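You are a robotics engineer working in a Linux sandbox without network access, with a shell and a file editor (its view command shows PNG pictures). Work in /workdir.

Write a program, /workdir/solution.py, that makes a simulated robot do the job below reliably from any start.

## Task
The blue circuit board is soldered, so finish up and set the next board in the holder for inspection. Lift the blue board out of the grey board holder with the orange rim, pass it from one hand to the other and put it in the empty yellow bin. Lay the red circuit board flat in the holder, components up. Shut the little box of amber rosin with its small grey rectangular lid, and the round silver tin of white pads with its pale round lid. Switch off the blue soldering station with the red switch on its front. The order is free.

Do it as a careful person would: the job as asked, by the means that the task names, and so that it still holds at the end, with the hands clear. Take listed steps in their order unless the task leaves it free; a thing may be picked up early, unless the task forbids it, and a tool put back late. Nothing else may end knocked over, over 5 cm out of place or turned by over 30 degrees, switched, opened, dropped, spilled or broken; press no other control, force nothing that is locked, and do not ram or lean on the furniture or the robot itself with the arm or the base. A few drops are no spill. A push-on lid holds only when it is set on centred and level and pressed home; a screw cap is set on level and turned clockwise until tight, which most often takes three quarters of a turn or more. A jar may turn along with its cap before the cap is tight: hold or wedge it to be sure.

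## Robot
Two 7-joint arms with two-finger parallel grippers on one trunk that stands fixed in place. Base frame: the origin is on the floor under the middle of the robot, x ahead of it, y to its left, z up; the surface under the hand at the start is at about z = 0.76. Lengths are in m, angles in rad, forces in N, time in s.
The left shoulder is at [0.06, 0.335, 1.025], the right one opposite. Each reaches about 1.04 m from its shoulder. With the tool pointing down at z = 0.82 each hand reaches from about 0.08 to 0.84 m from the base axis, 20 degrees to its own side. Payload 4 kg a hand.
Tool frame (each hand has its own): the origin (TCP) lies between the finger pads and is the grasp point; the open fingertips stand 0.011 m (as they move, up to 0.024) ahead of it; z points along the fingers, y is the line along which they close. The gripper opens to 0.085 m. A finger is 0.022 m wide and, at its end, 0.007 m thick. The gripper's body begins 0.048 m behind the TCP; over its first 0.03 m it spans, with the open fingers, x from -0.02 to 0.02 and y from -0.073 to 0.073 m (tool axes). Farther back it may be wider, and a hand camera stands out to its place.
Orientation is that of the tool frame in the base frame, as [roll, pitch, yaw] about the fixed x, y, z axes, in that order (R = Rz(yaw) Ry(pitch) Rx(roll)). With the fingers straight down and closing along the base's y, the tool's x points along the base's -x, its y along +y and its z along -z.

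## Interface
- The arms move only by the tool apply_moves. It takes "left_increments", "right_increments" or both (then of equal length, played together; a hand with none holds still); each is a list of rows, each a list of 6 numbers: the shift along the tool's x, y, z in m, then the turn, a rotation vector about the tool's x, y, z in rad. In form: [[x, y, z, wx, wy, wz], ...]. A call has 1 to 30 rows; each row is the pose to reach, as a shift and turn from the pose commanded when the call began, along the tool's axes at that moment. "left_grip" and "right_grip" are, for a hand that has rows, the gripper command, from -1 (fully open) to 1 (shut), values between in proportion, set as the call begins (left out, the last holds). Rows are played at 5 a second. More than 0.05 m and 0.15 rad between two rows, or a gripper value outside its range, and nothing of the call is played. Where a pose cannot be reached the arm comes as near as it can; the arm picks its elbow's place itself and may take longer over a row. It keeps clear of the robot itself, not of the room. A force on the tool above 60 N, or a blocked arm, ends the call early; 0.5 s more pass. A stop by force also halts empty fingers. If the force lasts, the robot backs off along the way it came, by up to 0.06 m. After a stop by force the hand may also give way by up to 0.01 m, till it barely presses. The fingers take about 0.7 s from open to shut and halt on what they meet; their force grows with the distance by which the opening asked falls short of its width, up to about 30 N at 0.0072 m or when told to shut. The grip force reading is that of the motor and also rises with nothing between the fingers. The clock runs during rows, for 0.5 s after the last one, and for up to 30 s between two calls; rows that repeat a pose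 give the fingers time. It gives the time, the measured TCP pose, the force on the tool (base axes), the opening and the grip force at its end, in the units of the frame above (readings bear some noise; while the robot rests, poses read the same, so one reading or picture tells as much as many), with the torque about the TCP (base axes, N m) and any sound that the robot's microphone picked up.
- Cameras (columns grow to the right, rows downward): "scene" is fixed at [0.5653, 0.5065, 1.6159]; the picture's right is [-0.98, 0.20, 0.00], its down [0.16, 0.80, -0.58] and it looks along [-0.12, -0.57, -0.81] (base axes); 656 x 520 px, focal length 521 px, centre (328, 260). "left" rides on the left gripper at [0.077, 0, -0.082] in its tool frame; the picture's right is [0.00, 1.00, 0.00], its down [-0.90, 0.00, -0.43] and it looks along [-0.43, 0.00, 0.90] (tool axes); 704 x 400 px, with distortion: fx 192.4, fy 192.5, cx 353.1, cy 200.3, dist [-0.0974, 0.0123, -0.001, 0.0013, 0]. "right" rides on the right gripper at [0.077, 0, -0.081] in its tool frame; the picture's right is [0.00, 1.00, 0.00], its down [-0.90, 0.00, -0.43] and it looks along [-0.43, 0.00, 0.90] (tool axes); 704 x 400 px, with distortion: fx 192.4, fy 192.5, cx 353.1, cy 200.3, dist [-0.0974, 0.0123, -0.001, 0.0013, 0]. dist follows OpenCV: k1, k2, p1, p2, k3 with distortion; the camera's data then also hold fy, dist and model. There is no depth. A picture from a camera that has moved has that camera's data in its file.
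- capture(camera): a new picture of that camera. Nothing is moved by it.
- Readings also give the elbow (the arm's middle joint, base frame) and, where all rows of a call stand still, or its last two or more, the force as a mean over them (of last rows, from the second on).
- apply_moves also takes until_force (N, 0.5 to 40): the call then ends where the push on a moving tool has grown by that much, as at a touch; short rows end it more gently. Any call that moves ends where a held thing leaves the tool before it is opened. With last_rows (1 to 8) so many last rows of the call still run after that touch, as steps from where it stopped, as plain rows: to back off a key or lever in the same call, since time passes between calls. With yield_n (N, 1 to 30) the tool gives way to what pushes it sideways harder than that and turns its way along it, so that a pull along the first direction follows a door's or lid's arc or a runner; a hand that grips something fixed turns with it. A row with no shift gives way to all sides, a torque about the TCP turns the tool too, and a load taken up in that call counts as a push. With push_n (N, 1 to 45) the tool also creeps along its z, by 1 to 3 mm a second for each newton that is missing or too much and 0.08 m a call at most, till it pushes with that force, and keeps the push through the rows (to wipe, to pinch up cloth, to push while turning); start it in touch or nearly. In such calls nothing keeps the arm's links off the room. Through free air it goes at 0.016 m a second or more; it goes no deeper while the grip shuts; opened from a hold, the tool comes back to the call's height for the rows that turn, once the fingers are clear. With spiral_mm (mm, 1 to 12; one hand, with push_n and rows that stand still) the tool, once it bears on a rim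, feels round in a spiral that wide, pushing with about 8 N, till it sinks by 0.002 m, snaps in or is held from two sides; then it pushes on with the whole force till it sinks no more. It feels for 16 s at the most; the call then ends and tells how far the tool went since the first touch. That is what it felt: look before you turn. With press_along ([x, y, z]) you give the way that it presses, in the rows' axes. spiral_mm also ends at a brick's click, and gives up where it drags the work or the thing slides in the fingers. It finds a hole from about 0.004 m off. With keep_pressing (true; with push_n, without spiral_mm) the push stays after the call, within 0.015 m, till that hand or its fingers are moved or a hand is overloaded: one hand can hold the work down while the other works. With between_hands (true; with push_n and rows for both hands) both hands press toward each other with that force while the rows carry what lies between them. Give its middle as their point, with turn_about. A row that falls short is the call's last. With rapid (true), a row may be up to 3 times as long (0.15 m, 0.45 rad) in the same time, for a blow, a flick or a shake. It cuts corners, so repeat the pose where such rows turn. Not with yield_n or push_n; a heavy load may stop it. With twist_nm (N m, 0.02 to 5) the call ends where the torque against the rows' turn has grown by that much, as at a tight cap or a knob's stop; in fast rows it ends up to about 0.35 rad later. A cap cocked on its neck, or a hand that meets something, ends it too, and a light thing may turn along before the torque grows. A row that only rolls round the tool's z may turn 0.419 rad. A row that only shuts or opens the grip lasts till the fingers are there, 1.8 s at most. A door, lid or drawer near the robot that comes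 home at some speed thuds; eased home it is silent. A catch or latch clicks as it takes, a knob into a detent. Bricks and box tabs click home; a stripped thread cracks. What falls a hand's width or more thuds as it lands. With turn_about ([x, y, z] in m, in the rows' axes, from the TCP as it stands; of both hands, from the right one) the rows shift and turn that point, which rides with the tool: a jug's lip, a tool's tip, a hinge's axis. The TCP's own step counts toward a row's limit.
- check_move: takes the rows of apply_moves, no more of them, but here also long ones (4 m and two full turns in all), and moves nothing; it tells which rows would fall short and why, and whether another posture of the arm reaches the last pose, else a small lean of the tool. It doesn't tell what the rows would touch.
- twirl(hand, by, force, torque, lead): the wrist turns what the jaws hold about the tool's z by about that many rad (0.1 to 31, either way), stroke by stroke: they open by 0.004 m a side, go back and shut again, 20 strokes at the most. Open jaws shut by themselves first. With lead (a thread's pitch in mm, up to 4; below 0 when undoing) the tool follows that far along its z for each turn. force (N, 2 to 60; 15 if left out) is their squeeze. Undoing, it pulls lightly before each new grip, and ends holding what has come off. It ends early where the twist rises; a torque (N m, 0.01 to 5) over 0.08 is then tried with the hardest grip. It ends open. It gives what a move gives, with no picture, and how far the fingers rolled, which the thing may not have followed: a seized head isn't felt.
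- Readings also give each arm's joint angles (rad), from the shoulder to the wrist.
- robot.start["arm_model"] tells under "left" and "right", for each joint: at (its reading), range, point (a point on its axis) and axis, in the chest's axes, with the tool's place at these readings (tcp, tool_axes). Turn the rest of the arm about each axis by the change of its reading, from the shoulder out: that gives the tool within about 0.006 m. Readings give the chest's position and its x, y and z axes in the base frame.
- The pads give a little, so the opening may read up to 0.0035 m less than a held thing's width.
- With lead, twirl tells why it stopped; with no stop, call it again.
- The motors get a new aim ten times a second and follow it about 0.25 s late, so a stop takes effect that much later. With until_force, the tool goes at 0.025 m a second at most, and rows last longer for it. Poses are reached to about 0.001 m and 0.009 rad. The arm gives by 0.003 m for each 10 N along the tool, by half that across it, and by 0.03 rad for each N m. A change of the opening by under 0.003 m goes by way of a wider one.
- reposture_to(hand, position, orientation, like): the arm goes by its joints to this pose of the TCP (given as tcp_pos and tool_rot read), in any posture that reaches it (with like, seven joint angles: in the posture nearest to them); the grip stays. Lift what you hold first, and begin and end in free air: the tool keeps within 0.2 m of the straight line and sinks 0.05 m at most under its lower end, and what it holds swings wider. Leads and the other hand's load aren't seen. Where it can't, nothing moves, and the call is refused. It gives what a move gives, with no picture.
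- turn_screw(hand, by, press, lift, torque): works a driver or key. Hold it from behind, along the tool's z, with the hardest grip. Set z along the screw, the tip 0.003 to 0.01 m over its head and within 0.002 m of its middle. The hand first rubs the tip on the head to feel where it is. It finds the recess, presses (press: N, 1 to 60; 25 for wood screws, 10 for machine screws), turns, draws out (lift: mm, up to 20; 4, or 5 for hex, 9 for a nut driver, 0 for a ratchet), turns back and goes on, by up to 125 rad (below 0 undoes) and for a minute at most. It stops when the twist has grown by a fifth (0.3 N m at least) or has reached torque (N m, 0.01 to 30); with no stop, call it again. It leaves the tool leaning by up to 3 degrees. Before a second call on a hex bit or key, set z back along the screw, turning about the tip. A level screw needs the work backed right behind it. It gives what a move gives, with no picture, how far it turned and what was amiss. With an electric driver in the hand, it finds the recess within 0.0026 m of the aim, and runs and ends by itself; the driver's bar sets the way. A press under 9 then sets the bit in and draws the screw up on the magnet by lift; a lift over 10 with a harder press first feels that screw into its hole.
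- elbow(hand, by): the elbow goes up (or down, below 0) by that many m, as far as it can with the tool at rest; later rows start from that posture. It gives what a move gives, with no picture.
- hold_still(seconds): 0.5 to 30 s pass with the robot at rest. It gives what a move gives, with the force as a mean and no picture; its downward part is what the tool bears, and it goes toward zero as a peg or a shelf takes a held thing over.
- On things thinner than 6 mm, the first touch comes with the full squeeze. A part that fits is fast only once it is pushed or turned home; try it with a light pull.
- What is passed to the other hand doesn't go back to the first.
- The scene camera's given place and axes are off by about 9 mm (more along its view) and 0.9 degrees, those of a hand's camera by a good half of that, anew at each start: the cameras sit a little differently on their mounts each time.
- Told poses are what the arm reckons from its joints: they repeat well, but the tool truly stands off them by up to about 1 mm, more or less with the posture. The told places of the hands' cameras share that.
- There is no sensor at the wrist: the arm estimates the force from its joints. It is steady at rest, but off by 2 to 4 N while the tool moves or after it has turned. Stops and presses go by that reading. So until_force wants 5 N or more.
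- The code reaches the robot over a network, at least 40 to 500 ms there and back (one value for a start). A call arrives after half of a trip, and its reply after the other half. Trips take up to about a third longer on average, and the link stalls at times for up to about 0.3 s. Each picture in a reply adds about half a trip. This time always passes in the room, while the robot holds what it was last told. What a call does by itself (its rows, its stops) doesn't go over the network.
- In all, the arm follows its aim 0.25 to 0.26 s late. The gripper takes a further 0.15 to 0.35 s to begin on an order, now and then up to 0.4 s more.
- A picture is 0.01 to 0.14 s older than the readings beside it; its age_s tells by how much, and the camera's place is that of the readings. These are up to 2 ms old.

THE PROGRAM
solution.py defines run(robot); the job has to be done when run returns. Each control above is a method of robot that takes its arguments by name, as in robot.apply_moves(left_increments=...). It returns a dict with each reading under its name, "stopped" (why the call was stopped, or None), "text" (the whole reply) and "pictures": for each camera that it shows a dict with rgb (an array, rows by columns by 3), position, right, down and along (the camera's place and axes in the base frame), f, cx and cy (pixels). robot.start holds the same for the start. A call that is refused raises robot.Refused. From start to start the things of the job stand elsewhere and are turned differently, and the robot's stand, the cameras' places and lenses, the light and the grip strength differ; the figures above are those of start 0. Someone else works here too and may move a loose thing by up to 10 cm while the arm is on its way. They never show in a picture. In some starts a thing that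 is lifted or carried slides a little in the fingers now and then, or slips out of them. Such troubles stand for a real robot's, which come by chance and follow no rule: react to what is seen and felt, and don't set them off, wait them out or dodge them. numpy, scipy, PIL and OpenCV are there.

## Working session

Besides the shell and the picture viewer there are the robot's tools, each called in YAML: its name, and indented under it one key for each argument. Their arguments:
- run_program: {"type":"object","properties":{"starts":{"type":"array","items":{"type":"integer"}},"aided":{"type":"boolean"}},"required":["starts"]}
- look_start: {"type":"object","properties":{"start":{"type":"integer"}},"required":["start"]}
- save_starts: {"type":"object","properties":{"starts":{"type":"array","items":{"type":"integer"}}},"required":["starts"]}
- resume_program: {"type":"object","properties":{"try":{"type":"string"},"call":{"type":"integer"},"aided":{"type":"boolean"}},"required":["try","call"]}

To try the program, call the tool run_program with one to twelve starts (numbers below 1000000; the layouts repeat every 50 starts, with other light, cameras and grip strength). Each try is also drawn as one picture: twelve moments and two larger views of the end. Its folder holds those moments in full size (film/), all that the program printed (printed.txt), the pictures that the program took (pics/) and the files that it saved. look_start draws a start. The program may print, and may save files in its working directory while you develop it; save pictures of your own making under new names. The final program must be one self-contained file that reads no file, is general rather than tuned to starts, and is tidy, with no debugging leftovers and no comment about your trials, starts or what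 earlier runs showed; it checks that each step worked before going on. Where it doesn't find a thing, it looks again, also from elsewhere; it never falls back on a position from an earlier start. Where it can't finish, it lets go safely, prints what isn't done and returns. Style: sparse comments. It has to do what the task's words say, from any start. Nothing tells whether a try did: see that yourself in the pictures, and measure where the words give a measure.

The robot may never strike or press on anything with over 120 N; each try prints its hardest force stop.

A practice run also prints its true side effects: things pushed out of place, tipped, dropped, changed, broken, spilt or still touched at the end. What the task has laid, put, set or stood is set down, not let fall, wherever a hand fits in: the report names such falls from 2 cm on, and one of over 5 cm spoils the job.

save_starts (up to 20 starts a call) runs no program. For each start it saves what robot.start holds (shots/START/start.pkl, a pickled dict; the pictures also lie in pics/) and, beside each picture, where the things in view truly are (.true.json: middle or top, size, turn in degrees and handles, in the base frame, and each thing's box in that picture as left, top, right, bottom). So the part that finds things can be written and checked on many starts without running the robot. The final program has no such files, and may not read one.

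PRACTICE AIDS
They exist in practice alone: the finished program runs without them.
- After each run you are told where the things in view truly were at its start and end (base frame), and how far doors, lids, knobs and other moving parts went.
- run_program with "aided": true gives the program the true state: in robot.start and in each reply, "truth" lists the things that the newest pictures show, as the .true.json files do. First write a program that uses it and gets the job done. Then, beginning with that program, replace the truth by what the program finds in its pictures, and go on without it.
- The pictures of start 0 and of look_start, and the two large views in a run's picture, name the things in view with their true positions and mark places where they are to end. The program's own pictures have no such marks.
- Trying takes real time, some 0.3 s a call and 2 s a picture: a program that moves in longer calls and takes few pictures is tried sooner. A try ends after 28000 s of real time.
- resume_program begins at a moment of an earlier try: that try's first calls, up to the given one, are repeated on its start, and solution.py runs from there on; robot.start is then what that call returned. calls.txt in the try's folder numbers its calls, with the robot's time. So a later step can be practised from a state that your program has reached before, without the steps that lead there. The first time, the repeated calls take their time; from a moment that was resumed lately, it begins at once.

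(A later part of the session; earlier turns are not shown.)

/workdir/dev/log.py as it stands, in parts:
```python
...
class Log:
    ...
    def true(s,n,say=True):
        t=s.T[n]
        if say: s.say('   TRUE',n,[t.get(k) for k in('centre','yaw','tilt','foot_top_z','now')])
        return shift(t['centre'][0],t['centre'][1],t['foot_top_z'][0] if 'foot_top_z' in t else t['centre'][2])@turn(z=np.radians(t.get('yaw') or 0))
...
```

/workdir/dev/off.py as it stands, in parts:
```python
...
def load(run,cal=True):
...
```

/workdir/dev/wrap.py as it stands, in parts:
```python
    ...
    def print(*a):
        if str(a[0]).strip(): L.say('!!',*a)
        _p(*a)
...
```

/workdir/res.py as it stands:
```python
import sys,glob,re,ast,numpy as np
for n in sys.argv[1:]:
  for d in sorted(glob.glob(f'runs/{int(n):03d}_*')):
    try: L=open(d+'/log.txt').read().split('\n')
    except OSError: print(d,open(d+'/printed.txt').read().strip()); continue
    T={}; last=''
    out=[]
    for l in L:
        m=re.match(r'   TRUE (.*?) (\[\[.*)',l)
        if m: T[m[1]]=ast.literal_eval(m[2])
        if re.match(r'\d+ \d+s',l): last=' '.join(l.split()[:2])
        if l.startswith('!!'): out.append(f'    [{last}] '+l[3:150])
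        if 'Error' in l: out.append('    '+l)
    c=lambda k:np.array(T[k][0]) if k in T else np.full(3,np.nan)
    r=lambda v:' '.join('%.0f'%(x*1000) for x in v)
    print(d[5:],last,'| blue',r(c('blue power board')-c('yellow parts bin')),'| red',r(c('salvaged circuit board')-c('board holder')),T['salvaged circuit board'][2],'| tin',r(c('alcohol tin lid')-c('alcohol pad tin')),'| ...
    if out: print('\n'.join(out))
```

run_program:
  starts: [25,5,9,12,21,30,38,34,35,37,39]
  aided: true

```text
start 25: the program ran to its end; ended at 515 s after 320 calls; force stops 0; side effects: none; picture: runs/029_start25/film.png
truly, at the start (base frame, m): blue power board middle [0.53, 0.07, 0.779], turned -90.0 degrees; yellow parts bin middle [0.261, 0.277, 0.79], turned 169.0 degrees; salvaged circuit board middle [0.245, -0.052, 0.765], turned 161.0 degrees; board holder bed top [0.53, 0.07, 0.774], turned -90.0 degrees; rosin box middle [0.646, -0.11, 0.766], turned 179.0 degrees; alcohol pad tin middle [0.35, -0.023, 0.771], turned -128.0 degrees; soldering station switch middle [0.693, 0.084, 0.803], turned to 12.0 degrees (shut -12.0, open 12.0); card reader middle [0.476, -0.19, 0.764], turned 77.0 degrees; drive caddy middle [0.416, -0.294, 0.785], turned -96.0 degrees; rosin box lid middle [0.54, -0.28, 0.762], turned -90.0 degrees; ashtray collar middle [0.67, -0.361, 0.847], turned -102.0 degrees; screw carton lid middle [0.649, -0.17, 0.777], turned -98.0 degrees; soldering iron middle [0.656, 0.24, 0.803], turned -90.0 degrees; small screw carton middle [0.649, -0.17, 0.768], turned -98.0 degrees; rechargeable cell middle [0.528, 0.281, 0.767], turned -113.0 degrees; rechargeable cell middle [0.516, 0.314, 0.767], turned -82.0 degrees
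truly, at the end (base frame, m): blue power board middle [0.269, 0.279, 0.769], turned 7.0 degrees; yellow parts bin middle [0.261, 0.277, 0.79], turned 169.0 degrees; salvaged circuit board middle [0.53, 0.07, 0.779], turned 90.0 degrees; board holder bed top [0.53, 0.07, 0.774], turned -90.0 degrees; rosin box middle [0.648, -0.109, 0.766], turned 179.0 degrees; alcohol pad tin middle [0.35, -0.023, 0.771], turned -128.0 degrees; soldering station switch middle [0.693, 0.084, 0.801], turned to -12.0 degrees (shut -12.0, open 12.0); solder reel middle [0.4, 0.463, 0.793], turned -90.0 degrees; laptop middle [0.333, -0.384, 0.78], turned -96.0 degrees; memory module middle [0.304, -0.391, 0.786], turned -96.0 degrees; pad minus key middle [0.349, 0.55, 0.778], slid to -0.0 (shut 0.0, open 0.003); pad plus key middle [0.32, 0.55, 0.778], slid to -0.0 (shut 0.0, open 0.003); memory module middle [0.294, -0.39, 0.782], turned -96.0 degrees; pad star key middle [0.349, 0.569, 0.778], slid to -0.0 (shut 0.0, open 0.003); pad nine key middle [0.33, 0.569, 0.778], slid to -0.0 (shut 0.0, open 0.003); pad six key middle [0.311, 0.569, 0.777], slid to -0.0 (shut 0.0, open 0.003)
truly, parts that move: soldering station switch turns from -12 (shut) to 12 (open) degrees: 12 at the start, -12 to 12 on the way, -12 at the end; laptop fan wheel turns from 0 (shut) to 360 (open) degrees: 0 at the start, 0 to 0 on the way, 0 at the end; monitor panel turns from 0 (shut) to 15 (open) degrees: -0 at the start, -0 to -0 on the way, -0 at the end; laptop lid turns from 0 (shut) to 130 (open) degrees: -0 at the start, -0 to -0 on the way, -0 at the end; mouse main button slides from 0 (shut) to 1 (open) mm: -0 at the start, -0 to -0 on the way, -0 at the end; mouse wheel turns from 0 (shut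) to 360 (open) degrees: 0 at the start, 0 to 0 on the way, 0 at the end; mouse menu button slides from 0 (shut) to 1 (open) mm: -0 at the start, -0 to -0 on the way, -0 at the end; pad minus key slides from 0 (shut) to 3 (open) mm: -0 at the start, -0 to -0 on the way, -0 at the end

start 5: the program ran to its end; ended at 876 s after 459 calls; force stops 0; side effects: none; picture: runs/029_start5/film.png
truly, at the start (base frame, m): blue power board middle [0.63, 0.12, 0.779], turned -90.0 degrees; yellow parts bin middle [0.37, 0.344, 0.79], turned 12.0 degrees; salvaged circuit board middle [0.487, 0.023, 0.765], turned 166.0 degrees; board holder bed top [0.63, 0.12, 0.774], turned -90.0 degrees; rosin box middle [0.922, -0.188, 0.766], turned -145.0 degrees; alcohol pad tin middle [0.477, 0.15, 0.771], turned 56.0 degrees; soldering station switch middle [0.793, 0.134, 0.803], turned to 12.0 degrees (shut -12.0, open 12.0); rechargeable cell middle [0.628, 0.331, 0.767], turned -113.0 degrees; rechargeable cell middle [0.616, 0.364, 0.767], turned -82.0 degrees; alcohol tin lid middle [0.37, 0.12, 0.761], turned -90.0 degrees; iron cord middle [0.67, 0.245, 0.771]; battery lock slider middle [0.359, -0.181, 0.791], slid to 0.0 (shut 0.0, open 0.003); board holder middle [0.63, 0.12, 0.77], turned -90.0 degrees; soldering iron middle [0.756, 0.29, 0.803], turned -90.0 degrees; laptop fan wheel middle [0.399, -0.204, 0.785], turned to 0.0 degrees (shut 0.0, open 360.0); dust brush middle [0.574, 0.058, 0.765], turned 90.0 degrees
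truly, at the end (base frame, m): blue power board middle [0.367, 0.313, 0.769], turned 86.0 degrees; yellow parts bin middle [0.37, 0.344, 0.79], turned 12.0 degrees; salvaged circuit board middle [0.63, 0.12, 0.779], turned -90.0 degrees; board holder bed top [0.63, 0.12, 0.774], turned -90.0 degrees; rosin box middle [0.745, -0.205, 0.766], turned -179.0 degrees; alcohol pad tin middle [0.476, 0.15, 0.771], turned 56.0 degrees; soldering station switch middle [0.793, 0.134, 0.801], turned to -12.0 degrees (shut -12.0, open 12.0); memory module middle [0.404, -0.341, 0.786], turned -96.0 degrees; memory module middle [0.394, -0.34, 0.782], turned -96.0 degrees; laptop middle [0.433, -0.334, 0.78], turned -96.0 degrees; solder reel middle [0.5, 0.513, 0.793], turned -90.0 degrees; pad enter key middle [0.382, 0.6, 0.777], slid to -0.0 (shut 0.0, open 0.003); pad plus key middle [0.42, 0.6, 0.778], slid to -0.0 (shut 0.0, open 0.003); pad full stop key middle [0.373, 0.619, 0.776], slid to -0.0 (shut 0.0, open 0.003); laptop lid middle [0.434, -0.334, 0.764], turned to -0.0 degrees (shut 0.0, open 130.0); pad three key middle [0.392, 0.619, 0.777], slid to -0.0 (shut 0.0, open 0.003)
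truly, parts that move: soldering station switch turns from -12 (shut) to 12 (open) degrees: 12 at the start, -12 to 12 on the way, -12 at the end; battery lock slider slides from 0 (shut) to 3 (open) mm: 0 at the start, 0 to 0 on the way, 0 at the end; laptop fan wheel turns from 0 (shut) to 360 (open) degrees: 0 at the start, 0 to 0 on the way, 0 at the end; laptop lid turns from 0 (shut) to 130 (open) degrees: -0 at the start, -0 to -0 on the way, -0 at the end; mouse main button slides from 0 (shut) to 1 (open) mm: -0 at the start, -0 to -0 on the way, -0 at the end; mouse menu button slides from 0 (shut) to 1 (open) mm: -0 at the start, -0 to -0 on the way, -0 at the end; pad enter key slides from 0 (shut) to 3 (open) mm: -0 at the start, -0 to -0 on the way, -0 at the end; pad plus key slides from 0 (shut) to 3 (open) mm: -0 at the start, -0 to -0 on the way, -0 at the end

start 9: the program ran to its end; ended at 1072 s after 558 calls; force stops 0; side effects: screwdriver was pushed out of place; picture: runs/029_start9/film.png
truly, at the start (base frame, m): blue power board middle [0.53, 0.12, 0.779], turned -90.0 degrees; yellow parts bin middle [0.34, 0.255, 0.79], turned 98.0 degrees; salvaged circuit board middle [0.392, 0.002, 0.765], turned -30.0 degrees; board holder bed top [0.53, 0.12, 0.774], turned -90.0 degrees; rosin box middle [0.847, -0.298, 0.766], turned -97.0 degrees; alcohol pad tin middle [0.385, 0.093, 0.771], turned -75.0 degrees; soldering station switch middle [0.693, 0.134, 0.803], turned to 12.0 degrees (shut -12.0, open 12.0); rechargeable cell middle [0.528, 0.331, 0.767], turned -113.0 degrees; soldering iron middle [0.656, 0.29, 0.803], turned -90.0 degrees; rechargeable cell middle [0.516, 0.364, 0.767], turned -82.0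 degrees; iron cord middle [0.57, 0.245, 0.771]; drive caddy middle [0.417, -0.244, 0.785], turned -96.0 degrees; laptop fan wheel middle [0.299, -0.204, 0.785], turned to 0.0 degrees (shut 0.0, open 360.0); hard drive middle [0.518, 0.446, 0.764], turned -11.0 degrees; brass wool middle [0.64, 0.363, 0.779], slid to -0.0 (shut 0.0, open 0.011); card reader middle [0.476, -0.14, 0.764], turned 77.0 degrees
truly, at the end (base frame, m): blue power board middle [0.34, 0.257, 0.769], turned 98.0 degrees; yellow parts bin middle [0.34, 0.255, 0.79], turned 98.0 degrees; salvaged circuit board middle [0.53, 0.12, 0.779], turned -90.0 degrees; board holder bed top [0.53, 0.12, 0.774], turned -90.0 degrees; rosin box middle [0.663, -0.204, 0.766], turned 1.0 degrees; alcohol pad tin middle [0.386, 0.094, 0.771], turned -75.0 degrees; soldering station switch middle [0.693, 0.134, 0.801], turned to -12.0 degrees (shut -12.0, open 12.0); solder reel middle [0.4, 0.514, 0.793], turned -90.0 degrees; laptop middle [0.333, -0.334, 0.78], turned -96.0 degrees; mouse main button middle [0.492, -0.449, 0.779], slid to -0.0 (shut 0.0, open 0.001); memory module middle [0.304, -0.341, 0.786], turned -96.0 degrees; pad minus key middle [0.349, 0.6, 0.778], slid to -0.0 (shut 0.0, open 0.003); memory module middle [0.294, -0.34, 0.782], turned -96.0 degrees; computer mouse middle [0.499, -0.478, 0.774], turned -102.0 degrees; mouse menu button middle [0.517, -0.454, 0.779], slid to -0.0 (shut 0.0, open 0.001); pad plus key middle [0.32, 0.6, 0.778], slid to -0.0 (shut 0.0, open 0.003)
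truly, parts that move: soldering station switch turns from -12 (shut) to 12 (open) degrees: 12 at the start, -12 to 12 on the way, -12 at the end; laptop fan wheel turns from 0 (shut) to 360 (open) degrees: 0 at the start, 0 to 0 on the way, 0 at the end; brass wool slides from 0 (shut) to 11 (open) mm: -0 at the start, -0 to -0 on the way, -0 at the end; laptop lid turns from 0 (shut) to 130 (open) degrees: -0 at the start, -0 to -0 on the way, -0 at the end; mouse main button slides from 0 (shut) to 1 (open) mm: -0 at the start, -0 to -0 on the way, -0 at the end; mouse wheel turns from 0 (shut) to 360 (open) degrees: 0 at the start, 0 to 0 on the way, 0 at the end; mouse menu button slides from 0 (shut) to 1 (open) mm: -0 at the start, -0 to -0 on the way, -0 at the end; pad minus key slides from 0 (shut) to 3 (open) mm: -0 at the start, -0 to -0 on the way, -0 at the end

start 12: the program ran to its end; ended at 1003 s after 451 calls; force stops 0; side effects: screwdriver was pushed out of place; picture: runs/029_start12/film.png
truly, at the start (base frame, m): blue power board middle [0.53, 0.12, 0.779], turned -90.0 degrees; yellow parts bin middle [0.271, 0.319, 0.79], turned -29.0 degrees; salvaged circuit board middle [0.388, -0.047, 0.765], turned 127.0 degrees; board holder bed top [0.53, 0.12, 0.774], turned -90.0 degrees; rosin box middle [0.814, -0.181, 0.766], turned 102.0 degrees; alcohol pad tin middle [0.265, 0.041, 0.771], turned 48.0 degrees; soldering station switch middle [0.693, 0.134, 0.803], turned to 12.0 degrees (shut -12.0, open 12.0); drive caddy middle [0.416, -0.244, 0.785], turned -96.0 degrees; ashtray collar middle [0.67, -0.311, 0.847], turned -102.0 degrees; monitor panel middle [0.746, -0.343, 0.95], turned to -0.0 degrees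 (shut 0.0, open 15.0); rosin box lid middle [0.54, -0.23, 0.762], turned -90.0 degrees; card reader middle [0.476, -0.14, 0.764], turned 77.0 degrees; soldering iron middle [0.656, 0.29, 0.803], turned -90.0 degrees; rechargeable cell middle [0.528, 0.331, 0.767], turned -113.0 degrees; rechargeable cell middle [0.516, 0.364, 0.767], turned -82.0 degrees; iron cord middle [0.57, 0.245, 0.771]
truly, at the end (base frame, m): blue power board middle [0.273, 0.318, 0.769], turned -29.0 degrees; yellow parts bin middle [0.271, 0.319, 0.79], turned -29.0 degrees; salvaged circuit board middle [0.53, 0.12, 0.779], turned 90.0 degrees; board holder bed top [0.53, 0.12, 0.774], turned -90.0 degrees; rosin box middle [0.651, -0.208, 0.766], turned -179.0 degrees; alcohol pad tin middle [0.265, 0.041, 0.771], turned 48.0 degrees; soldering station switch middle [0.693, 0.134, 0.801], turned to -12.0 degrees (shut -12.0, open 12.0); solder reel middle [0.4, 0.513, 0.793], turned -90.0 degrees; laptop middle [0.333, -0.334, 0.78], turned -96.0 degrees; mouse main button middle [0.492, -0.449, 0.779], slid to -0.0 (shut 0.0, open 0.001); memory module middle [0.304, -0.341, 0.786], turned -96.0 degrees; memory module middle [0.294, -0.34, 0.782], turned -96.0 degrees; computer mouse middle [0.499, -0.478, 0.774], turned -102.0 degrees; mouse menu button middle [0.517, -0.454, 0.779], slid to -0.0 (shut 0.0, open 0.001); laptop lid middle [0.334, -0.334, 0.764], turned to -0.0 degrees (shut 0.0, open 130.0); blue memory bundle middle [0.506, -0.589, 0.785], turned -114.0 degrees
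truly, parts that move: soldering station switch turns from -12 (shut) to 12 (open) degrees: 12 at the start, -12 to 12 on the way, -12 at the end; monitor panel turns from 0 (shut) to 15 (open) degrees: -0 at the start, -0 to -0 on the way, -0 at the end; mouse main button slides from 0 (shut) to 1 (open) mm: -0 at the start, -0 to -0 on the way, -0 at the end; laptop lid turns from 0 (shut) to 130 (open) degrees: -0 at the start, -0 to -0 on the way, -0 at the end; mouse menu button slides from 0 (shut) to 1 (open) mm: -0 at the start, -0 to -0 on the way, -0 at the end; pad minus key slides from 0 (shut) to 3 (open) mm: -0 at the start, -0 to -0 on the way, -0 at the end; pad plus key slides from 0 (shut) to 3 (open) mm: -0 at the start, -0 to -0 on the way, -0 at the end; laptop fan wheel turns from 0 (shut) to 360 (open) degrees: 0 at the start, 0 to 0 on the way, 0 at the end

start 21: the program ran to its end; ended at 1497 s after 714 calls; force stops 0; side effects: rosin box was pushed out of place; picture: runs/029_start21/film.png
truly, at the start (base frame, m): blue power board middle [0.53, 0.12, 0.779], turned -90.0 degrees; yellow parts bin middle [0.279, 0.343, 0.79], turned 59.0 degrees; salvaged circuit board middle [0.399, -0.013, 0.765], turned 70.0 degrees; board holder bed top [0.53, 0.12, 0.774], turned -90.0 degrees; rosin box middle [0.84, -0.307, 0.766], turned -26.0 degrees; alcohol pad tin middle [0.265, -0.023, 0.771], turned 54.0 degrees; soldering station switch middle [0.693, 0.134, 0.803], turned to 12.0 degrees (shut -12.0, open 12.0); soldering iron middle [0.656, 0.29, 0.803], turned -90.0 degrees; rechargeable cell middle [0.528, 0.331, 0.767], turned -113.0 degrees; iron cord middle [0.57, 0.245, 0.771]; rechargeable cell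 middle [0.516, 0.364, 0.767], turned -82.0 degrees; card reader middle [0.476, -0.14, 0.764], turned 77.0 degrees; drive caddy middle [0.416, -0.244, 0.785], turned -96.0 degrees; laptop fan wheel middle [0.299, -0.204, 0.785], turned to 0.0 degrees (shut 0.0, open 360.0); board holder middle [0.53, 0.12, 0.77], turned -90.0 degrees; brass wool middle [0.64, 0.363, 0.779], slid to -0.0 (shut 0.0, open 0.011)
truly, at the end (base frame, m): blue power board middle [0.279, 0.344, 0.769], turned 59.0 degrees; yellow parts bin middle [0.279, 0.343, 0.79], turned 59.0 degrees; salvaged circuit board middle [0.53, 0.12, 0.779], turned 90.0 degrees; board holder bed top [0.53, 0.12, 0.774], turned -90.0 degrees; rosin box middle [0.747, -0.172, 0.766], turned -50.0 degrees; alcohol pad tin middle [0.265, -0.023, 0.771], turned 54.0 degrees; soldering station switch middle [0.693, 0.134, 0.801], turned to -12.0 degrees (shut -12.0, open 12.0); laptop middle [0.333, -0.334, 0.78], turned -96.0 degrees; mouse main button middle [0.492, -0.449, 0.779], slid to -0.0 (shut 0.0, open 0.001); memory module middle [0.304, -0.341, 0.786], turned -96.0 degrees; memory module middle [0.294, -0.34, 0.782], turned -96.0 degrees; computer mouse middle [0.499, -0.478, 0.774], turned -102.0 degrees; mouse menu button middle [0.517, -0.454, 0.779], slid to -0.0 (shut 0.0, open 0.001); laptop lid middle [0.334, -0.334, 0.764], turned to -0.0 degrees (shut 0.0, open 130.0); blue memory bundle middle [0.506, -0.589, 0.785], turned -114.0 degrees; hard drive middle [0.518, 0.446, 0.764], turned -11.0 degrees
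truly, parts that move: soldering station switch turns from -12 (shut) to 12 (open) degrees: 12 at the start, -12 to 12 on the way, -12 at the end; laptop fan wheel turns from 0 (shut) to 360 (open) degrees: 0 at the start, 0 to 0 on the way, 0 at the end; brass wool slides from 0 (shut) to 11 (open) mm: -0 at the start, -0 to -0 on the way, -0 at the end; battery lock slider slides from 0 (shut) to 3 (open) mm: 0 at the start, 0 to 0 on the way, 0 at the end; laptop lid turns from 0 (shut) to 130 (open) degrees: -0 at the start, -0 to -0 on the way, -0 at the end; mouse main button slides from 0 (shut) to 1 (open) mm: -0 at the start, -0 to -0 on the way, -0 at the end; mouse wheel turns from 0 (shut) to 360 (open) degrees: 0 at the start, 0 to 0 on the way, 0 at the end; mouse menu button slides from 0 (shut) to 1 (open) mm: -0 at the start, -0 to -0 on the way, -0 at the end

start 30: the program ran to its end; ended at 992 s after 519 calls; force stops 0; side effects: none; picture: runs/029_start30/film.png
truly, at the start (base frame, m): blue power board middle [0.63, 0.12, 0.779], turned -90.0 degrees; yellow parts bin middle [0.441, 0.295, 0.79], turned -12.0 degrees; salvaged circuit board middle [0.483, -0.038, 0.765], turned 6.0 degrees; board holder bed top [0.63, 0.12, 0.774], turned -90.0 degrees; rosin box middle [0.95, -0.241, 0.766], turned 59.0 degrees; alcohol pad tin middle [0.345, 0.003, 0.771], turned -158.0 degrees; soldering station switch middle [0.793, 0.134, 0.803], turned to 12.0 degrees (shut -12.0, open 12.0); battery lock slider middle [0.359, -0.181, 0.791], slid to 0.0 (shut 0.0, open 0.003); laptop fan wheel middle [0.399, -0.204, 0.785], turned to 0.0 degrees (shut 0.0, open 360.0); drive caddy middle [0.516, -0.244, 0.785], turned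 -96.0 degrees; card reader middle [0.576, -0.14, 0.764], turned 77.0 degrees; memory module middle [0.404, -0.341, 0.786], turned -96.0 degrees; memory module middle [0.394, -0.34, 0.782], turned -96.0 degrees; laptop lid middle [0.434, -0.334, 0.764], turned to -0.0 degrees (shut 0.0, open 130.0); laptop middle [0.433, -0.334, 0.78], turned -96.0 degrees; alcohol tin lid middle [0.37, 0.12, 0.761], turned -90.0 degrees
truly, at the end (base frame, m): blue power board middle [0.439, 0.296, 0.769], turned 168.0 degrees; yellow parts bin middle [0.441, 0.295, 0.79], turned -12.0 degrees; salvaged circuit board middle [0.63, 0.12, 0.779], turned -90.0 degrees; board holder bed top [0.63, 0.12, 0.774], turned -90.0 degrees; rosin box middle [0.751, -0.211, 0.766], turned 0.0 degrees; alcohol pad tin middle [0.345, 0.003, 0.771], turned -158.0 degrees; soldering station switch middle [0.793, 0.134, 0.801], turned to -12.0 degrees (shut -12.0, open 12.0); memory module middle [0.404, -0.341, 0.786], turned -96.0 degrees; memory module middle [0.394, -0.34, 0.782], turned -96.0 degrees; laptop middle [0.433, -0.334, 0.78], turned -96.0 degrees; laptop lid middle [0.434, -0.334, 0.764], turned to -0.0 degrees (shut 0.0, open 130.0); mouse main button middle [0.592, -0.449, 0.779], slid to -0.0 (shut 0.0, open 0.001); computer mouse middle [0.599, -0.478, 0.774], turned -102.0 degrees; mouse menu button middle [0.617, -0.454, 0.779], slid to -0.0 (shut 0.0, open 0.001); drive caddy middle [0.516, -0.244, 0.785], turned -96.0 degrees; laptop fan wheel middle [0.399, -0.204, 0.785], turned to 0.0 degrees (shut 0.0, open 360.0)
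truly, parts that move: soldering station switch turns from -12 (shut) to 12 (open) degrees: 12 at the start, -12 to 12 on the way, -12 at the end; battery lock slider slides from 0 (shut) to 3 (open) mm: 0 at the start, 0 to 0 on the way, 0 at the end; laptop fan wheel turns from 0 (shut) to 360 (open) degrees: 0 at the start, 0 to 0 on the way, 0 at the end; laptop lid turns from 0 (shut) to 130 (open) degrees: -0 at the start, -0 to -0 on the way, -0 at the end; mouse main button slides from 0 (shut) to 1 (open) mm: -0 at the start, -0 to -0 on the way, -0 at the end; mouse menu button slides from 0 (shut) to 1 (open) mm: -0 at the start, -0 to -0 on the way, -0 at the end; pad enter key slides from 0 (shut) to 3 (open) mm: -0 at the start, -0 to -0 on the way, -0 at the end; pad plus key slides from 0 (shut) to 3 (open) mm: -0 at the start, -0 to -0 on the way, -0 at the end

start 38: the program ran to its end; ended at 939 s after 503 calls; force stops 0; side effects: none; picture: runs/029_start38/film.png
truly, at the start (base frame, m): blue power board middle [0.58, 0.17, 0.779], turned -90.0 degrees; yellow parts bin middle [0.334, 0.377, 0.79], turned -42.0 degrees; salvaged circuit board middle [0.334, 0.092, 0.765], turned -178.0 degrees; board holder bed top [0.58, 0.17, 0.774], turned -90.0 degrees; rosin box middle [0.873, -0.096, 0.766], turned -77.0 degrees; alcohol pad tin middle [0.457, 0.114, 0.771], turned -56.0 degrees; rechargeable cell middle [0.578, 0.381, 0.767], turned -113.0 degrees; rechargeable cell middle [0.566, 0.414, 0.767], turned -82.0 degrees; soldering iron middle [0.706, 0.34, 0.803], turned -90.0 degrees; drive caddy middle [0.466, -0.194, 0.785], turned -96.0 degrees; laptop fan wheel middle [0.349, -0.154, 0.785], turned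 to 0.0 degrees (shut 0.0, open 360.0); iron cord middle [0.62, 0.295, 0.771]; battery lock slider middle [0.309, -0.131, 0.791], slid to 0.0 (shut 0.0, open 0.003); hard drive middle [0.568, 0.496, 0.764], turned -11.0 degrees; card reader middle [0.526, -0.09, 0.764], turned 77.0 degrees; solder reel middle [0.45, 0.563, 0.793], turned -90.0 degrees
truly, at the end (base frame, m): blue power board middle [0.335, 0.375, 0.769], turned -41.0 degrees; yellow parts bin middle [0.334, 0.377, 0.79], turned -42.0 degrees; salvaged circuit board middle [0.58, 0.17, 0.779], turned -90.0 degrees; board holder bed top [0.58, 0.17, 0.774], turned -90.0 degrees; rosin box middle [0.709, -0.161, 0.766], turned 0.0 degrees; alcohol pad tin middle [0.458, 0.114, 0.771], turned -56.0 degrees; soldering station switch middle [0.743, 0.184, 0.801], turned to -12.0 degrees (shut -12.0, open 12.0); solder reel middle [0.45, 0.563, 0.793], turned -90.0 degrees; laptop middle [0.383, -0.284, 0.78], turned -96.0 degrees; memory module middle [0.354, -0.291, 0.786], turned -96.0 degrees; memory module middle [0.344, -0.29, 0.782], turned -96.0 degrees; mouse main button middle [0.542, -0.399, 0.779], slid to -0.0 (shut 0.0, open 0.001); computer mouse middle [0.549, -0.428, 0.774], turned -102.0 degrees; pad plus key middle [0.37, 0.65, 0.778], slid to -0.0 (shut 0.0, open 0.003); mouse wheel middle [0.554, -0.403, 0.776], turned to 0.0 degrees (shut 0.0, open 360.0); pad minus key middle [0.399, 0.65, 0.778], slid to -0.0 (shut 0.0, open 0.003)
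truly, parts that move: laptop fan wheel turns from 0 (shut) to 360 (open) degrees: 0 at the start, 0 to 0 on the way, 0 at the end; battery lock slider slides from 0 (shut) to 3 (open) mm: 0 at the start, 0 to 0 on the way, 0 at the end; laptop lid turns from 0 (shut) to 130 (open) degrees: -0 at the start, -0 to -0 on the way, -0 at the end; mouse main button slides from 0 (shut) to 1 (open) mm: -0 at the start, -0 to -0 on the way, -0 at the end; mouse wheel turns from 0 (shut) to 360 (open) degrees: 0 at the start, 0 to 0 on the way, 0 at the end; pad plus key slides from 0 (shut) to 3 (open) mm: -0 at the start, -0 to -0 on the way, -0 at the end; pad minus key slides from 0 (shut) to 3 (open) mm: -0 at the start, -0 to -0 on the way, -0 at the end; pad enter key slides from 0 (shut) to 3 (open) mm: -0 at the start, -0 to -0 on the way, -0 at the end

start 34: the program ran to its end; ended at 596 s after 389 calls; force stops 0; side effects: none; picture: runs/029_start34/film.png
truly, at the start (base frame, m): blue power board middle [0.63, 0.12, 0.779], turned -90.0 degrees; yellow parts bin middle [0.423, 0.344, 0.79], turned 164.0 degrees; salvaged circuit board middle [0.382, 0.03, 0.765], turned -93.0 degrees; board holder bed top [0.63, 0.12, 0.774], turned -90.0 degrees; rosin box middle [0.646, -0.369, 0.766], turned 31.0 degrees; alcohol pad tin middle [0.508, 0.059, 0.771], turned -131.0 degrees; battery lock slider middle [0.359, -0.181, 0.791], slid to 0.0 (shut 0.0, open 0.003); laptop fan wheel middle [0.399, -0.204, 0.785], turned to 0.0 degrees (shut 0.0, open 360.0); drive caddy middle [0.516, -0.244, 0.785], turned -96.0 degrees; card reader middle [0.576, -0.14, 0.764], turned 77.0 degrees; memory module middle [0.404, -0.341, 0.786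], turned -96.0 degrees; memory module middle [0.394, -0.34, 0.782], turned -96.0 degrees; laptop lid middle [0.434, -0.334, 0.764], turned to -0.0 degrees (shut 0.0, open 130.0); laptop middle [0.433, -0.334, 0.78], turned -96.0 degrees; rosin box lid middle [0.64, -0.23, 0.762], turned -90.0 degrees; rechargeable cell middle [0.616, 0.364, 0.767], turned -82.0 degrees
truly, at the end (base frame, m): blue power board middle [0.424, 0.344, 0.769], turned -17.0 degrees; yellow parts bin middle [0.423, 0.344, 0.79], turned 164.0 degrees; salvaged circuit board middle [0.63, 0.12, 0.779], turned -90.0 degrees; board holder bed top [0.63, 0.12, 0.774], turned -90.0 degrees; rosin box middle [0.648, -0.369, 0.766], turned 31.0 degrees; alcohol pad tin middle [0.508, 0.059, 0.771], turned -131.0 degrees; soldering station switch middle [0.793, 0.134, 0.801], turned to -12.0 degrees (shut -12.0, open 12.0); memory module middle [0.404, -0.341, 0.786], turned -96.0 degrees; memory module middle [0.394, -0.34, 0.782], turned -96.0 degrees; laptop middle [0.433, -0.334, 0.78], turned -96.0 degrees; solder reel middle [0.5, 0.513, 0.793], turned -90.0 degrees; pad enter key middle [0.382, 0.6, 0.777], slid to -0.0 (shut 0.0, open 0.003); pad plus key middle [0.42, 0.6, 0.778], slid to -0.0 (shut 0.0, open 0.003); laptop lid middle [0.434, -0.334, 0.764], turned to -0.0 degrees (shut 0.0, open 130.0); pad zero key middle [0.373, 0.648, 0.776], slid to -0.0 (shut 0.0, open 0.003); mouse main button middle [0.592, -0.449, 0.779], slid to -0.0 (shut 0.0, open 0.001)
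truly, parts that move: battery lock slider slides from 0 (shut) to 3 (open) mm: 0 at the start, 0 to 0 on the way, 0 at the end; laptop fan wheel turns from 0 (shut) to 360 (open) degrees: 0 at the start, 0 to 0 on the way, 0 at the end; laptop lid turns from 0 (shut) to 130 (open) degrees: -0 at the start, -0 to -0 on the way, -0 at the end; mouse main button slides from 0 (shut) to 1 (open) mm: -0 at the start, -0 to -0 on the way, -0 at the end; mouse wheel turns from 0 (shut) to 360 (open) degrees: 0 at the start, 0 to 0 on the way, 0 at the end; mouse menu button slides from 0 (shut) to 1 (open) mm: -0 at the start, -0 to -0 on the way, -0 at the end; pad enter key slides from 0 (shut) to 3 (open) mm: -0 at the start, -0 to -0 on the way, -0 at the end; pad plus key slides from 0 (shut) to 3 (open) mm: -0 at the start, -0 to -0 on the way, -0 at the end

start 35: the program ran to its end; ended at 618 s after 330 calls; force stops 0; side effects: none; picture: runs/029_start35/film.png
truly, at the start (base frame, m): blue power board middle [0.53, 0.17, 0.779], turned -90.0 degrees; yellow parts bin middle [0.305, 0.376, 0.79], turned -117.0 degrees; salvaged circuit board middle [0.389, 0.11, 0.765], turned -86.0 degrees; board holder bed top [0.53, 0.17, 0.774], turned -90.0 degrees; rosin box middle [0.632, 0.005, 0.766], turned -17.0 degrees; alcohol pad tin middle [0.253, 0.025, 0.771], turned -145.0 degrees; soldering station switch middle [0.693, 0.184, 0.803], turned to 12.0 degrees (shut -12.0, open 12.0); rechargeable cell middle [0.528, 0.381, 0.767], turned -113.0 degrees; rechargeable cell middle [0.516, 0.414, 0.767], turned -82.0 degrees; iron cord middle [0.57, 0.295, 0.771]; soldering iron middle [0.656, 0.34, 0.803], turned -90.0 degrees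; board holder middle [0.53, 0.17, 0.77], turned -90.0 degrees; paste spreader middle [0.61, 0.23, 0.764], turned -82.0 degrees; hard drive middle [0.518, 0.496, 0.764], turned -11.0 degrees; brass wool middle [0.64, 0.413, 0.779], slid to -0.0 (shut 0.0, open 0.011); dust brush middle [0.474, 0.108, 0.765], turned 90.0 degrees
truly, at the end (base frame, m): blue power board middle [0.307, 0.386, 0.769], turned 65.0 degrees; yellow parts bin middle [0.307, 0.385, 0.79], turned -117.0 degrees; salvaged circuit board middle [0.53, 0.17, 0.779], turned -90.0 degrees; board holder bed top [0.53, 0.17, 0.774], turned -90.0 degrees; rosin box middle [0.634, 0.006, 0.766], turned -17.0 degrees; alcohol pad tin middle [0.253, 0.025, 0.771], turned -145.0 degrees; soldering station switch middle [0.693, 0.184, 0.801], turned to -12.0 degrees (shut -12.0, open 12.0); solder reel middle [0.4, 0.563, 0.793], turned -90.0 degrees; mouse main button middle [0.492, -0.399, 0.779], slid to -0.0 (shut 0.0, open 0.001); computer mouse middle [0.499, -0.428, 0.774], turned -102.0 degrees; blue memory bundle middle [0.506, -0.539, 0.785], turned -114.0 degrees; mouse menu button middle [0.517, -0.404, 0.779], slid to -0.0 (shut 0.0, open 0.001); laptop middle [0.333, -0.284, 0.78], turned -96.0 degrees; memory module middle [0.304, -0.291, 0.786], turned -96.0 degrees; green memory bundle middle [0.52, -0.515, 0.77], turned -126.0 degrees; memory module middle [0.294, -0.29, 0.782], turned -96.0 degrees
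truly, parts that move: soldering station switch turns from -12 (shut) to 12 (open) degrees: 12 at the start, -12 to 12 on the way, -12 at the end; brass wool slides from 0 (shut) to 11 (open) mm: -0 at the start, -0 to -0 on the way, -0 at the end; laptop fan wheel turns from 0 (shut) to 360 (open) degrees: 0 at the start, 0 to 0 on the way, 0 at the end; laptop lid turns from 0 (shut) to 130 (open) degrees: -0 at the start, -0 to -0 on the way, -0 at the end; mouse main button slides from 0 (shut) to 1 (open) mm: -0 at the start, -0 to -0 on the way, -0 at the end; mouse menu button slides from 0 (shut) to 1 (open) mm: -0 at the start, -0 to -0 on the way, -0 at the end; battery lock slider slides from 0 (shut) to 3 (open) mm: 0 at the start, 0 to 0 on the way, 0 at the end; caddy screw turns from 0 (shut) to 720 (open) degrees: 0 at the start, 0 to 0 on the way, 0 at the end

start 37: the program ran to its end; ended at 474 s after 312 calls; force stops 0; side effects: none; picture: runs/029_start37/film.png
truly, at the start (base frame, m): blue power board middle [0.58, 0.12, 0.779], turned -90.0 degrees; yellow parts bin middle [0.332, 0.436, 0.79], turned 170.0 degrees; salvaged circuit board middle [0.285, 0.025, 0.765], turned 118.0 degrees; board holder bed top [0.58, 0.12, 0.774], turned -90.0 degrees; rosin box middle [0.599, -0.112, 0.766], turned 83.0 degrees; alcohol pad tin middle [0.443, 0.138, 0.771], turned -145.0 degrees; soldering station switch middle [0.743, 0.134, 0.803], turned to 12.0 degrees (shut -12.0, open 12.0); card reader middle [0.526, -0.14, 0.764], turned 77.0 degrees; laptop fan wheel middle [0.349, -0.204, 0.785], turned to 0.0 degrees (shut 0.0, open 360.0); drive caddy middle [0.466, -0.244, 0.785], turned -96.0 degrees; battery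 lock slider middle [0.309, -0.181, 0.791], slid to 0.0 (shut 0.0, open 0.003); dust brush middle [0.524, 0.058, 0.765], turned 90.0 degrees; rosin box lid middle [0.59, -0.23, 0.762], turned -90.0 degrees; screw carton lid middle [0.699, -0.12, 0.777], turned -98.0 degrees; memory module middle [0.354, -0.341, 0.786], turned -96.0 degrees; board holder middle [0.58, 0.12, 0.77], turned -90.0 degrees
truly, at the end (base frame, m): blue power board middle [0.335, 0.436, 0.769], turned -9.0 degrees; yellow parts bin middle [0.332, 0.436, 0.79], turned 170.0 degrees; salvaged circuit board middle [0.58, 0.117, 0.779], turned 90.0 degrees; board holder bed top [0.58, 0.12, 0.774], turned -90.0 degrees; rosin box middle [0.601, -0.111, 0.766], turned 83.0 degrees; alcohol pad tin middle [0.443, 0.138, 0.771], turned -145.0 degrees; soldering station switch middle [0.743, 0.134, 0.801], turned to -12.0 degrees (shut -12.0, open 12.0); solder reel middle [0.45, 0.513, 0.793], turned -90.0 degrees; memory module middle [0.354, -0.341, 0.786], turned -96.0 degrees; laptop middle [0.383, -0.334, 0.78], turned -96.0 degrees; memory module middle [0.344, -0.34, 0.782], turned -96.0 degrees; pad plus key middle [0.37, 0.6, 0.778], slid to -0.0 (shut 0.0, open 0.003); pad minus key middle [0.399, 0.6, 0.778], slid to -0.0 (shut 0.0, open 0.003); pad enter key middle [0.332, 0.6, 0.777], slid to -0.0 (shut 0.0, open 0.003); laptop lid middle [0.384, -0.334, 0.764], turned to -0.0 degrees (shut 0.0, open 130.0); pad six key middle [0.361, 0.619, 0.777], slid to -0.0 (shut 0.0, open 0.003)
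truly, parts that move: soldering station switch turns from -12 (shut) to 12 (open) degrees: 12 at the start, -12 to 12 on the way, -12 at the end; laptop fan wheel turns from 0 (shut) to 360 (open) degrees: 0 at the start, 0 to 0 on the way, 0 at the end; battery lock slider slides from 0 (shut) to 3 (open) mm: 0 at the start, 0 to 0 on the way, 0 at the end; laptop lid turns from 0 (shut) to 130 (open) degrees: -0 at the start, -0 to -0 on the way, -0 at the end; mouse main button slides from 0 (shut) to 1 (open) mm: -0 at the start, -0 to -0 on the way, -0 at the end; mouse menu button slides from 0 (shut) to 1 (open) mm: -0 at the start, -0 to -0 on the way, -0 at the end; pad plus key slides from 0 (shut) to 3 (open) mm: -0 at the start, -0 to -0 on the way, -0 at the end; pad minus key slides from 0 (shut) to 3 (open) mm: -0 at the start, -0 to -0 on the way, -0 at the end

start 39: the program ran to its end; ended at 791 s after 434 calls; force stops 0; side effects: none; picture: runs/029_start39/film.png
truly, at the start (base frame, m): blue power board middle [0.58, 0.12, 0.779], turned -90.0 degrees; yellow parts bin middle [0.3, 0.431, 0.79], turned 180.0 degrees; salvaged circuit board middle [0.376, 0.025, 0.765], turned -149.0 degrees; board holder bed top [0.58, 0.12, 0.774], turned -90.0 degrees; rosin box middle [0.643, -0.25, 0.766], turned 52.0 degrees; alcohol pad tin middle [0.442, 0.17, 0.771], turned 135.0 degrees; soldering station switch middle [0.743, 0.134, 0.803], turned to 12.0 degrees (shut -12.0, open 12.0); card reader middle [0.526, -0.14, 0.764], turned 77.0 degrees; laptop fan wheel middle [0.349, -0.204, 0.785], turned to 0.0 degrees (shut 0.0, open 360.0); battery lock slider middle [0.309, -0.181, 0.791], slid to 0.0 (shut 0.0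, open 0.003); drive caddy middle [0.466, -0.244, 0.785], turned -96.0 degrees; dust brush middle [0.524, 0.058, 0.765], turned 90.0 degrees; rosin box lid middle [0.59, -0.23, 0.762], turned -90.0 degrees; screw carton lid middle [0.699, -0.12, 0.777], turned -98.0 degrees; board holder middle [0.58, 0.12, 0.77], turned -90.0 degrees; alcohol tin lid middle [0.32, 0.12, 0.761], turned -90.0 degrees
truly, at the end (base frame, m): blue power board middle [0.305, 0.432, 0.769], turned 2.0 degrees; yellow parts bin middle [0.3, 0.431, 0.79], turned 180.0 degrees; salvaged circuit board middle [0.58, 0.117, 0.779], turned -90.0 degrees; board holder bed top [0.58, 0.12, 0.774], turned -90.0 degrees; rosin box middle [0.644, -0.249, 0.766], turned 52.0 degrees; alcohol pad tin middle [0.442, 0.17, 0.771], turned 135.0 degrees; soldering station switch middle [0.743, 0.134, 0.801], turned to -12.0 degrees (shut -12.0, open 12.0); solder reel middle [0.45, 0.513, 0.793], turned -90.0 degrees; memory module middle [0.354, -0.341, 0.786], turned -96.0 degrees; laptop middle [0.383, -0.334, 0.78], turned -96.0 degrees; memory module middle [0.344, -0.34, 0.782], turned -96.0 degrees; pad plus key middle [0.37, 0.6, 0.778], slid to -0.0 (shut 0.0, open 0.003); pad enter key middle [0.332, 0.6, 0.777], slid to -0.0 (shut 0.0, open 0.003); laptop lid middle [0.384, -0.334, 0.764], turned to -0.0 degrees (shut 0.0, open 130.0); pad three key middle [0.342, 0.619, 0.777], slid to -0.0 (shut 0.0, open 0.003); mouse main button middle [0.542, -0.449, 0.779], slid to -0.0 (shut 0.0, open 0.001)
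truly, parts that move: soldering station switch turns from -12 (shut) to 12 (open) degrees: 12 at the start, -12 to 12 on the way, -12 at the end; laptop fan wheel turns from 0 (shut) to 360 (open) degrees: 0 at the start, 0 to 0 on the way, 0 at the end; battery lock slider slides from 0 (shut) to 3 (open) mm: 0 at the start, 0 to 0 on the way, 0 at the end; laptop lid turns from 0 (shut) to 130 (open) degrees: -0 at the start, -0 to -0 on the way, -0 at the end; mouse main button slides from 0 (shut) to 1 (open) mm: -0 at the start, -0 to -0 on the way, -0 at the end; mouse menu button slides from 0 (shut) to 1 (open) mm: -0 at the start, -0 to -0 on the way, -0 at the end; pad plus key slides from 0 (shut) to 3 (open) mm: -0 at the start, -0 to -0 on the way, -0 at the end; pad minus key slides from 0 (shut) to 3 (open) mm: -0 at the start, -0 to -0 on the way, -0 at the end
```

```bash
cd /workdir && python3 res.py 29 | uniq -f2 | cut -c1-140
```

```text
029_start12 451 1003s | blue 2 -1 -21 | red 0 0 9 0 | tin 0 0 14 | rosin 0 0 9 | sw -12.0
    [346 771s] shut the rosin box: the right hand was stopped: stopped in row 27 (right hand): the held thing left the tool; the commanded p
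029_start21 714 1497s | blue 0 1 -21 | red 0 0 9 0 | tin 0 0 14 | rosin -207 -58 -4 | sw -12.0
    [213 387s] lay the red board in the holder: the red board is no longer where it was
    [480 986s] shut the rosin box: the right hand did not arrive (out of reach)
    [500 1026s] shut the rosin box: there is no free way over the bench
    [679 1422s] NOT DONE: shut the rosin box
029_start25 320 514s | blue 8 2 -21 | red 0 0 9 0 | tin 0 0 14 | rosin 0 0 9 | sw -12.0
029_start30 519 992s | blue -2 1 -21 | red 0 0 9 0 | tin 0 0 14 | rosin 0 0 9 | sw -12.0
029_start34 389 596s | blue 1 0 -21 | red 0 0 9 0 | tin 0 0 14 | rosin 0 0 9 | sw -12.0
    [115 200s] shut the tin: the left hand was stopped: stopped (left hand): the held thing left the tool; the commanded pose is now the mea
029_start35 330 618s | blue 0 1 -21 | red 0 0 9 0 | tin 0 0 14 | rosin 0 0 9 | sw -12.0
    [191 369s] put the blue board in the bin: the yellow bin is no longer where it was
029_start37 312 474s | blue 3 0 -21 | red 0 -3 9 0 | tin 0 0 14 | rosin 0 0 9 | sw -12.0
029_start38 503 939s | blue 1 -2 -21 | red 0 0 9 0 | tin 0 0 14 | rosin 0 0 9 | sw -12.0
    [235 425s] lay the red board in the holder: the fingers missed the red board
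029_start39 434 790s | blue 5 1 -21 | red 0 -3 9 0 | tin 0 0 14 | rosin 0 0 9 | sw -12.0
    [203 384s] put the blue board in the bin: the yellow bin is no longer where it was
    [329 618s] lay the red board in the holder: the left hand was stopped: stopped (left hand): the held thing left the tool; the commanded 
029_start5 459 876s | blue -3 -31 -21 | red 0 0 9 0 | tin 0 0 14 | rosin 0 0 9 | sw -12.0
029_start9 558 1072s | blue 0 2 -21 | red 0 0 9 0 | tin 0 0 14 | rosin 0 0 9 | sw -12.0
```

```bash
cd /workdir && for s in 5 9 12 21 30 38; do echo == $s; grep 'TRUE cross' runs/029_start$s/log.txt; grep -E '## .*screwdriver' runs/029_start$s/log.txt | cut -c1-150; done; cat runs/029_start9/printed.txt | cut -c1-300; ls runs/029_start9; python3 - <<'EOF'
import json,glob
N={}
for f in glob.glob('shots/*/pics/*.true.json')+glob.glob('shots/*/*.true.json'):
    d=json.load(open(f))
    for t in (d if isinstance(d,list) else d.get('things',d)):
        if 'driver' in t['name']: N[t['name']]=t
print(N)
EOF
```

```text
== 5
   TRUE cross screwdriver [[0.734, 0.11, 0.768], 82.0, 0, [0.76, 0.776], None]
  ## rec screwdriver 728.5 79.9 760.1 yaw 82.2 tilt 0.0 ERR -4.5 -30.1 0.1 yaw 0.2 truetilt 0 shares [0.84]
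  ## rec screwdriver 730.1 76.1 760.1 yaw 82.0 tilt 0.0 ERR -2.9 -33.9 0.1 yaw -0.0 truetilt 0 shares [0.75, 0.36, 0.41, 0.44, 0.37]
  ## rec screwdriver 729.6 77.5 760.2 yaw 81.9 tilt 0.0 ERR -3.4 -32.5 0.2 yaw -0.1 truetilt 0 shares [0.92, 0.25, 0.32, 0.38, 0.07]
== 9
   TRUE cross screwdriver [[0.639, 0.11, 0.768], 80.0, 60, [0.756, 0.779], None]
  ## rec screwdriver 628.0 78.5 759.8 yaw 82.2 tilt 0.0 ERR -5.0 -31.5 -0.2 yaw 0.2 truetilt 0 shares [0.82]
  ## rec screwdriver 629.6 77.8 760.1 yaw 82.1 tilt 0.0 ERR -3.4 -32.2 0.1 yaw 0.1 truetilt 0 shares [0.75, 0.39, 0.45, 0.47, 0.39]
  ## rec screwdriver 628.9 79.6 760.2 yaw 82.1 tilt 0.0 ERR -4.1 -30.4 0.2 yaw 0.1 truetilt 0 shares [0.95, 0.46, 0.08, 0.12, 0.39]
== 12
   TRUE cross screwdriver [[0.635, 0.11, 0.768], 82.0, 120, [0.756, 0.779], None]
  ## rec screwdriver 628.9 78.7 759.6 yaw 82.2 tilt 0.0 ERR -4.1 -31.3 -0.4 yaw 0.2 truetilt 0 shares [0.91, 0.36]
  ## rec screwdriver 628.8 81.4 760.1 yaw 81.9 tilt 0.0 ERR -4.2 -28.6 0.1 yaw -0.1 truetilt 0 shares [0.75, 0.88, 0.47, 0.55, 0.41]
  ## rec screwdriver 627.8 79.6 760.2 yaw 82.0 tilt 0.0 ERR -5.2 -30.4 0.2 yaw 0.0 truetilt 0 shares [0.92, 0.25, 0.61, 0.03, 0.38]
  ## rec screwdriver 554.0 -18.8 760.0 yaw 12.6 tilt 0.0 ERR -31.0 -6.8 -0.0 yaw -0.4 truetilt 120 shares [0.73, 0.42, 0.28, 0.38, 0.42]
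  ## rec screwdriver 554.9 -18.7 759.8 yaw 13.1 tilt 0.0 ERR -30.1 -6.7 -0.2 yaw 0.1 truetilt 120 shares [0.89, 0.33, 0.06, 0.51, 0.0]
== 21
   TRUE cross screwdriver [[0.633, 0.11, 0.768], 82.0, 0, [0.76, 0.776], None]
  ## rec screwdriver 628.5 79.3 759.9 yaw 82.0 tilt 0.0 ERR -4.5 -30.7 -0.1 yaw -0.0 truetilt 0 shares [0.92, 0.42, 0.27]
  ## rec screwdriver 629.0 78.1 760.1 yaw 82.2 tilt 0.0 ERR -4.0 -31.9 0.1 yaw 0.2 truetilt 0 shares [0.75, 0.48, 0.39, 0.41, 0.64]
  ## rec screwdriver 628.9 79.7 760.1 yaw 82.0 tilt 0.0 ERR -4.1 -30.3 0.1 yaw -0.0 truetilt 0 shares [1.0, 0.31, 0.04, 0.19, 0.3]
== 30
   TRUE cross screwdriver [[0.732, 0.11, 0.768], 82.0, 0, [0.76, 0.776], None]
  ## rec screwdriver 728.6 78.5 760.1 yaw 82.3 tilt 0.0 ERR -4.4 -31.5 0.1 yaw 0.3 truetilt 0 shares [0.81, 0.21, 0.24, 0.11]
  ## rec screwdriver 727.9 76.3 760.1 yaw 82.1 tilt 0.0 ERR -5.1 -33.7 0.1 yaw 0.1 truetilt 0 shares [0.75, 0.45, 0.39, 0.44, 0.09]
  ## rec screwdriver 727.6 77.5 760.2 yaw 81.9 tilt 0.0 ERR -5.4 -32.5 0.2 yaw -0.1 truetilt 0 shares [0.98, 0.34, 0.37, 0.17, 0.22]
== 38
   TRUE cross screwdriver [[0.683, 0.161, 0.768], 82.0, 0, [0.76, 0.776], None]
  ## rec screwdriver 677.9 130.9 760.1 yaw 81.7 tilt 0.0 ERR -5.1 -29.1 0.1 yaw -0.3 truetilt 0 shares [0.81, 0.4, 0.35, 0.18, 0.42]
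  ## rec screwdriver 678.3 126.6 760.1 yaw 82.3 tilt 0.0 ERR -4.7 -33.4 0.1 yaw 0.3 truetilt 0 shares [0.75, 0.43, 0.45, 0.41, 0.42]
  ## rec screwdriver 677.8 127.9 760.1 yaw 82.1 tilt 0.0 ERR -5.2 -32.1 0.1 yaw 0.1 truetilt 0 shares [1.0, 0.34, 0.09, 0.29, 0.36]
                                                                                                                                                                                                                                                                                                            
calls.txt
film
film.png
log.txt
pics
printed.txt
shots.pkl
solution.py
{}
```

```bash
cd /workdir && for s in 5 9 12 21 30 38; do echo == $s; grep -E 'borrow_driver|rake|return_driver' runs/029_start$s/log.txt | grep -v PIC | sed -E 's/^([0-9]+) .* w ([0-9.]+) .*/\1:\2/' | awk -F: '{if($2!=l)printf "%s ",$0; l=$2}'; echo; done; grep -n "return_driver" runs/029_start9/log.txt | cut -c1-230
```

```text
== 5
295:18.8 297:29.6 307:18.0 374:28.4 
== 9
324:85.1 326:29.6 336:18.1 348:17.0 363:16.6 400:15.5 452:26.3 
== 12
295:18.4 297:30.4 307:18.0 309:17.5 322:17.3 346:0.0 349:30.0 359:18.0 361:17.3 365:28.8 
== 21
333:85.3 335:29.9 345:17.9 470:28.9 
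== 30
323:85.1 325:29.9 335:18.0 419:28.8 
== 38
360:18.8 362:29.6 372:18.0 427:28.4 
506:447 869s r glide<lay_down<return_driver<fetch_rosin 566.8 -19.7 810.6 | 3.14 -1.15 0.79 F -1.2 -2.1 1.0 w 15.5 q 0.1 1.1 -0.3 2.2 0.4 -1.1 0.3
507:448 873s r glide<lay_down<return_driver<fetch_rosin 622.7 34.7 793.3 | -3.13 -1.15 1.42 F -1.0 -1.9 0.1 w 15.5 q -0.1 1.2 -0.4 1.5 1.8 -0.8 -0.6
508:449 874s r move<glide<lay_down<return_driver 622.9 34.8 793.4 | -3.13 -1.15 1.42 F -0.9 -0.3 -0.2 w 15.5 q -0.1 1.2 -0.4 1.5 1.8 -0.8 -0.6
509:450 877s r feel<land<lay_down<return_driver 623.2 34.7 784.7 | -3.13 -1.16 1.42 F 0.7 -1.3 0.9 w 15.5 q -0.1 1.2 -0.4 1.5 1.8 -0.8 -0.5 stopped in row 11 (right hand): the force on the tool changed by as much as was asked; the
510:451 879s r feel<land<lay_down<return_driver 623.2 35.2 783.3 | 3.13 -1.15 1.44 F -0.8 0.2 1.0 w 15.5 q -0.1 1.2 -0.4 1.5 1.8 -0.8 -0.5 stopped in row 8 (right hand): the force on the tool changed by as much as was asked; the c
511:452 880s r grip<let_go<lay_down<return_driver 622.7 35.1 782.3 | -3.13 -1.14 1.42 F -0.2 0.8 -0.7 w 26.3 q -0.1 1.2 -0.4 1.5 1.8 -0.8 -0.6
512:453 882s r let_go<lay_down<return_driver<fetch_rosin 622.4 36.2 812.6 | -3.13 -1.14 1.42 F -0.2 0.0 -0.5 w 26.3 q -0.1 1.2 -0.4 1.5 1.8 -0.8 -0.6
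```

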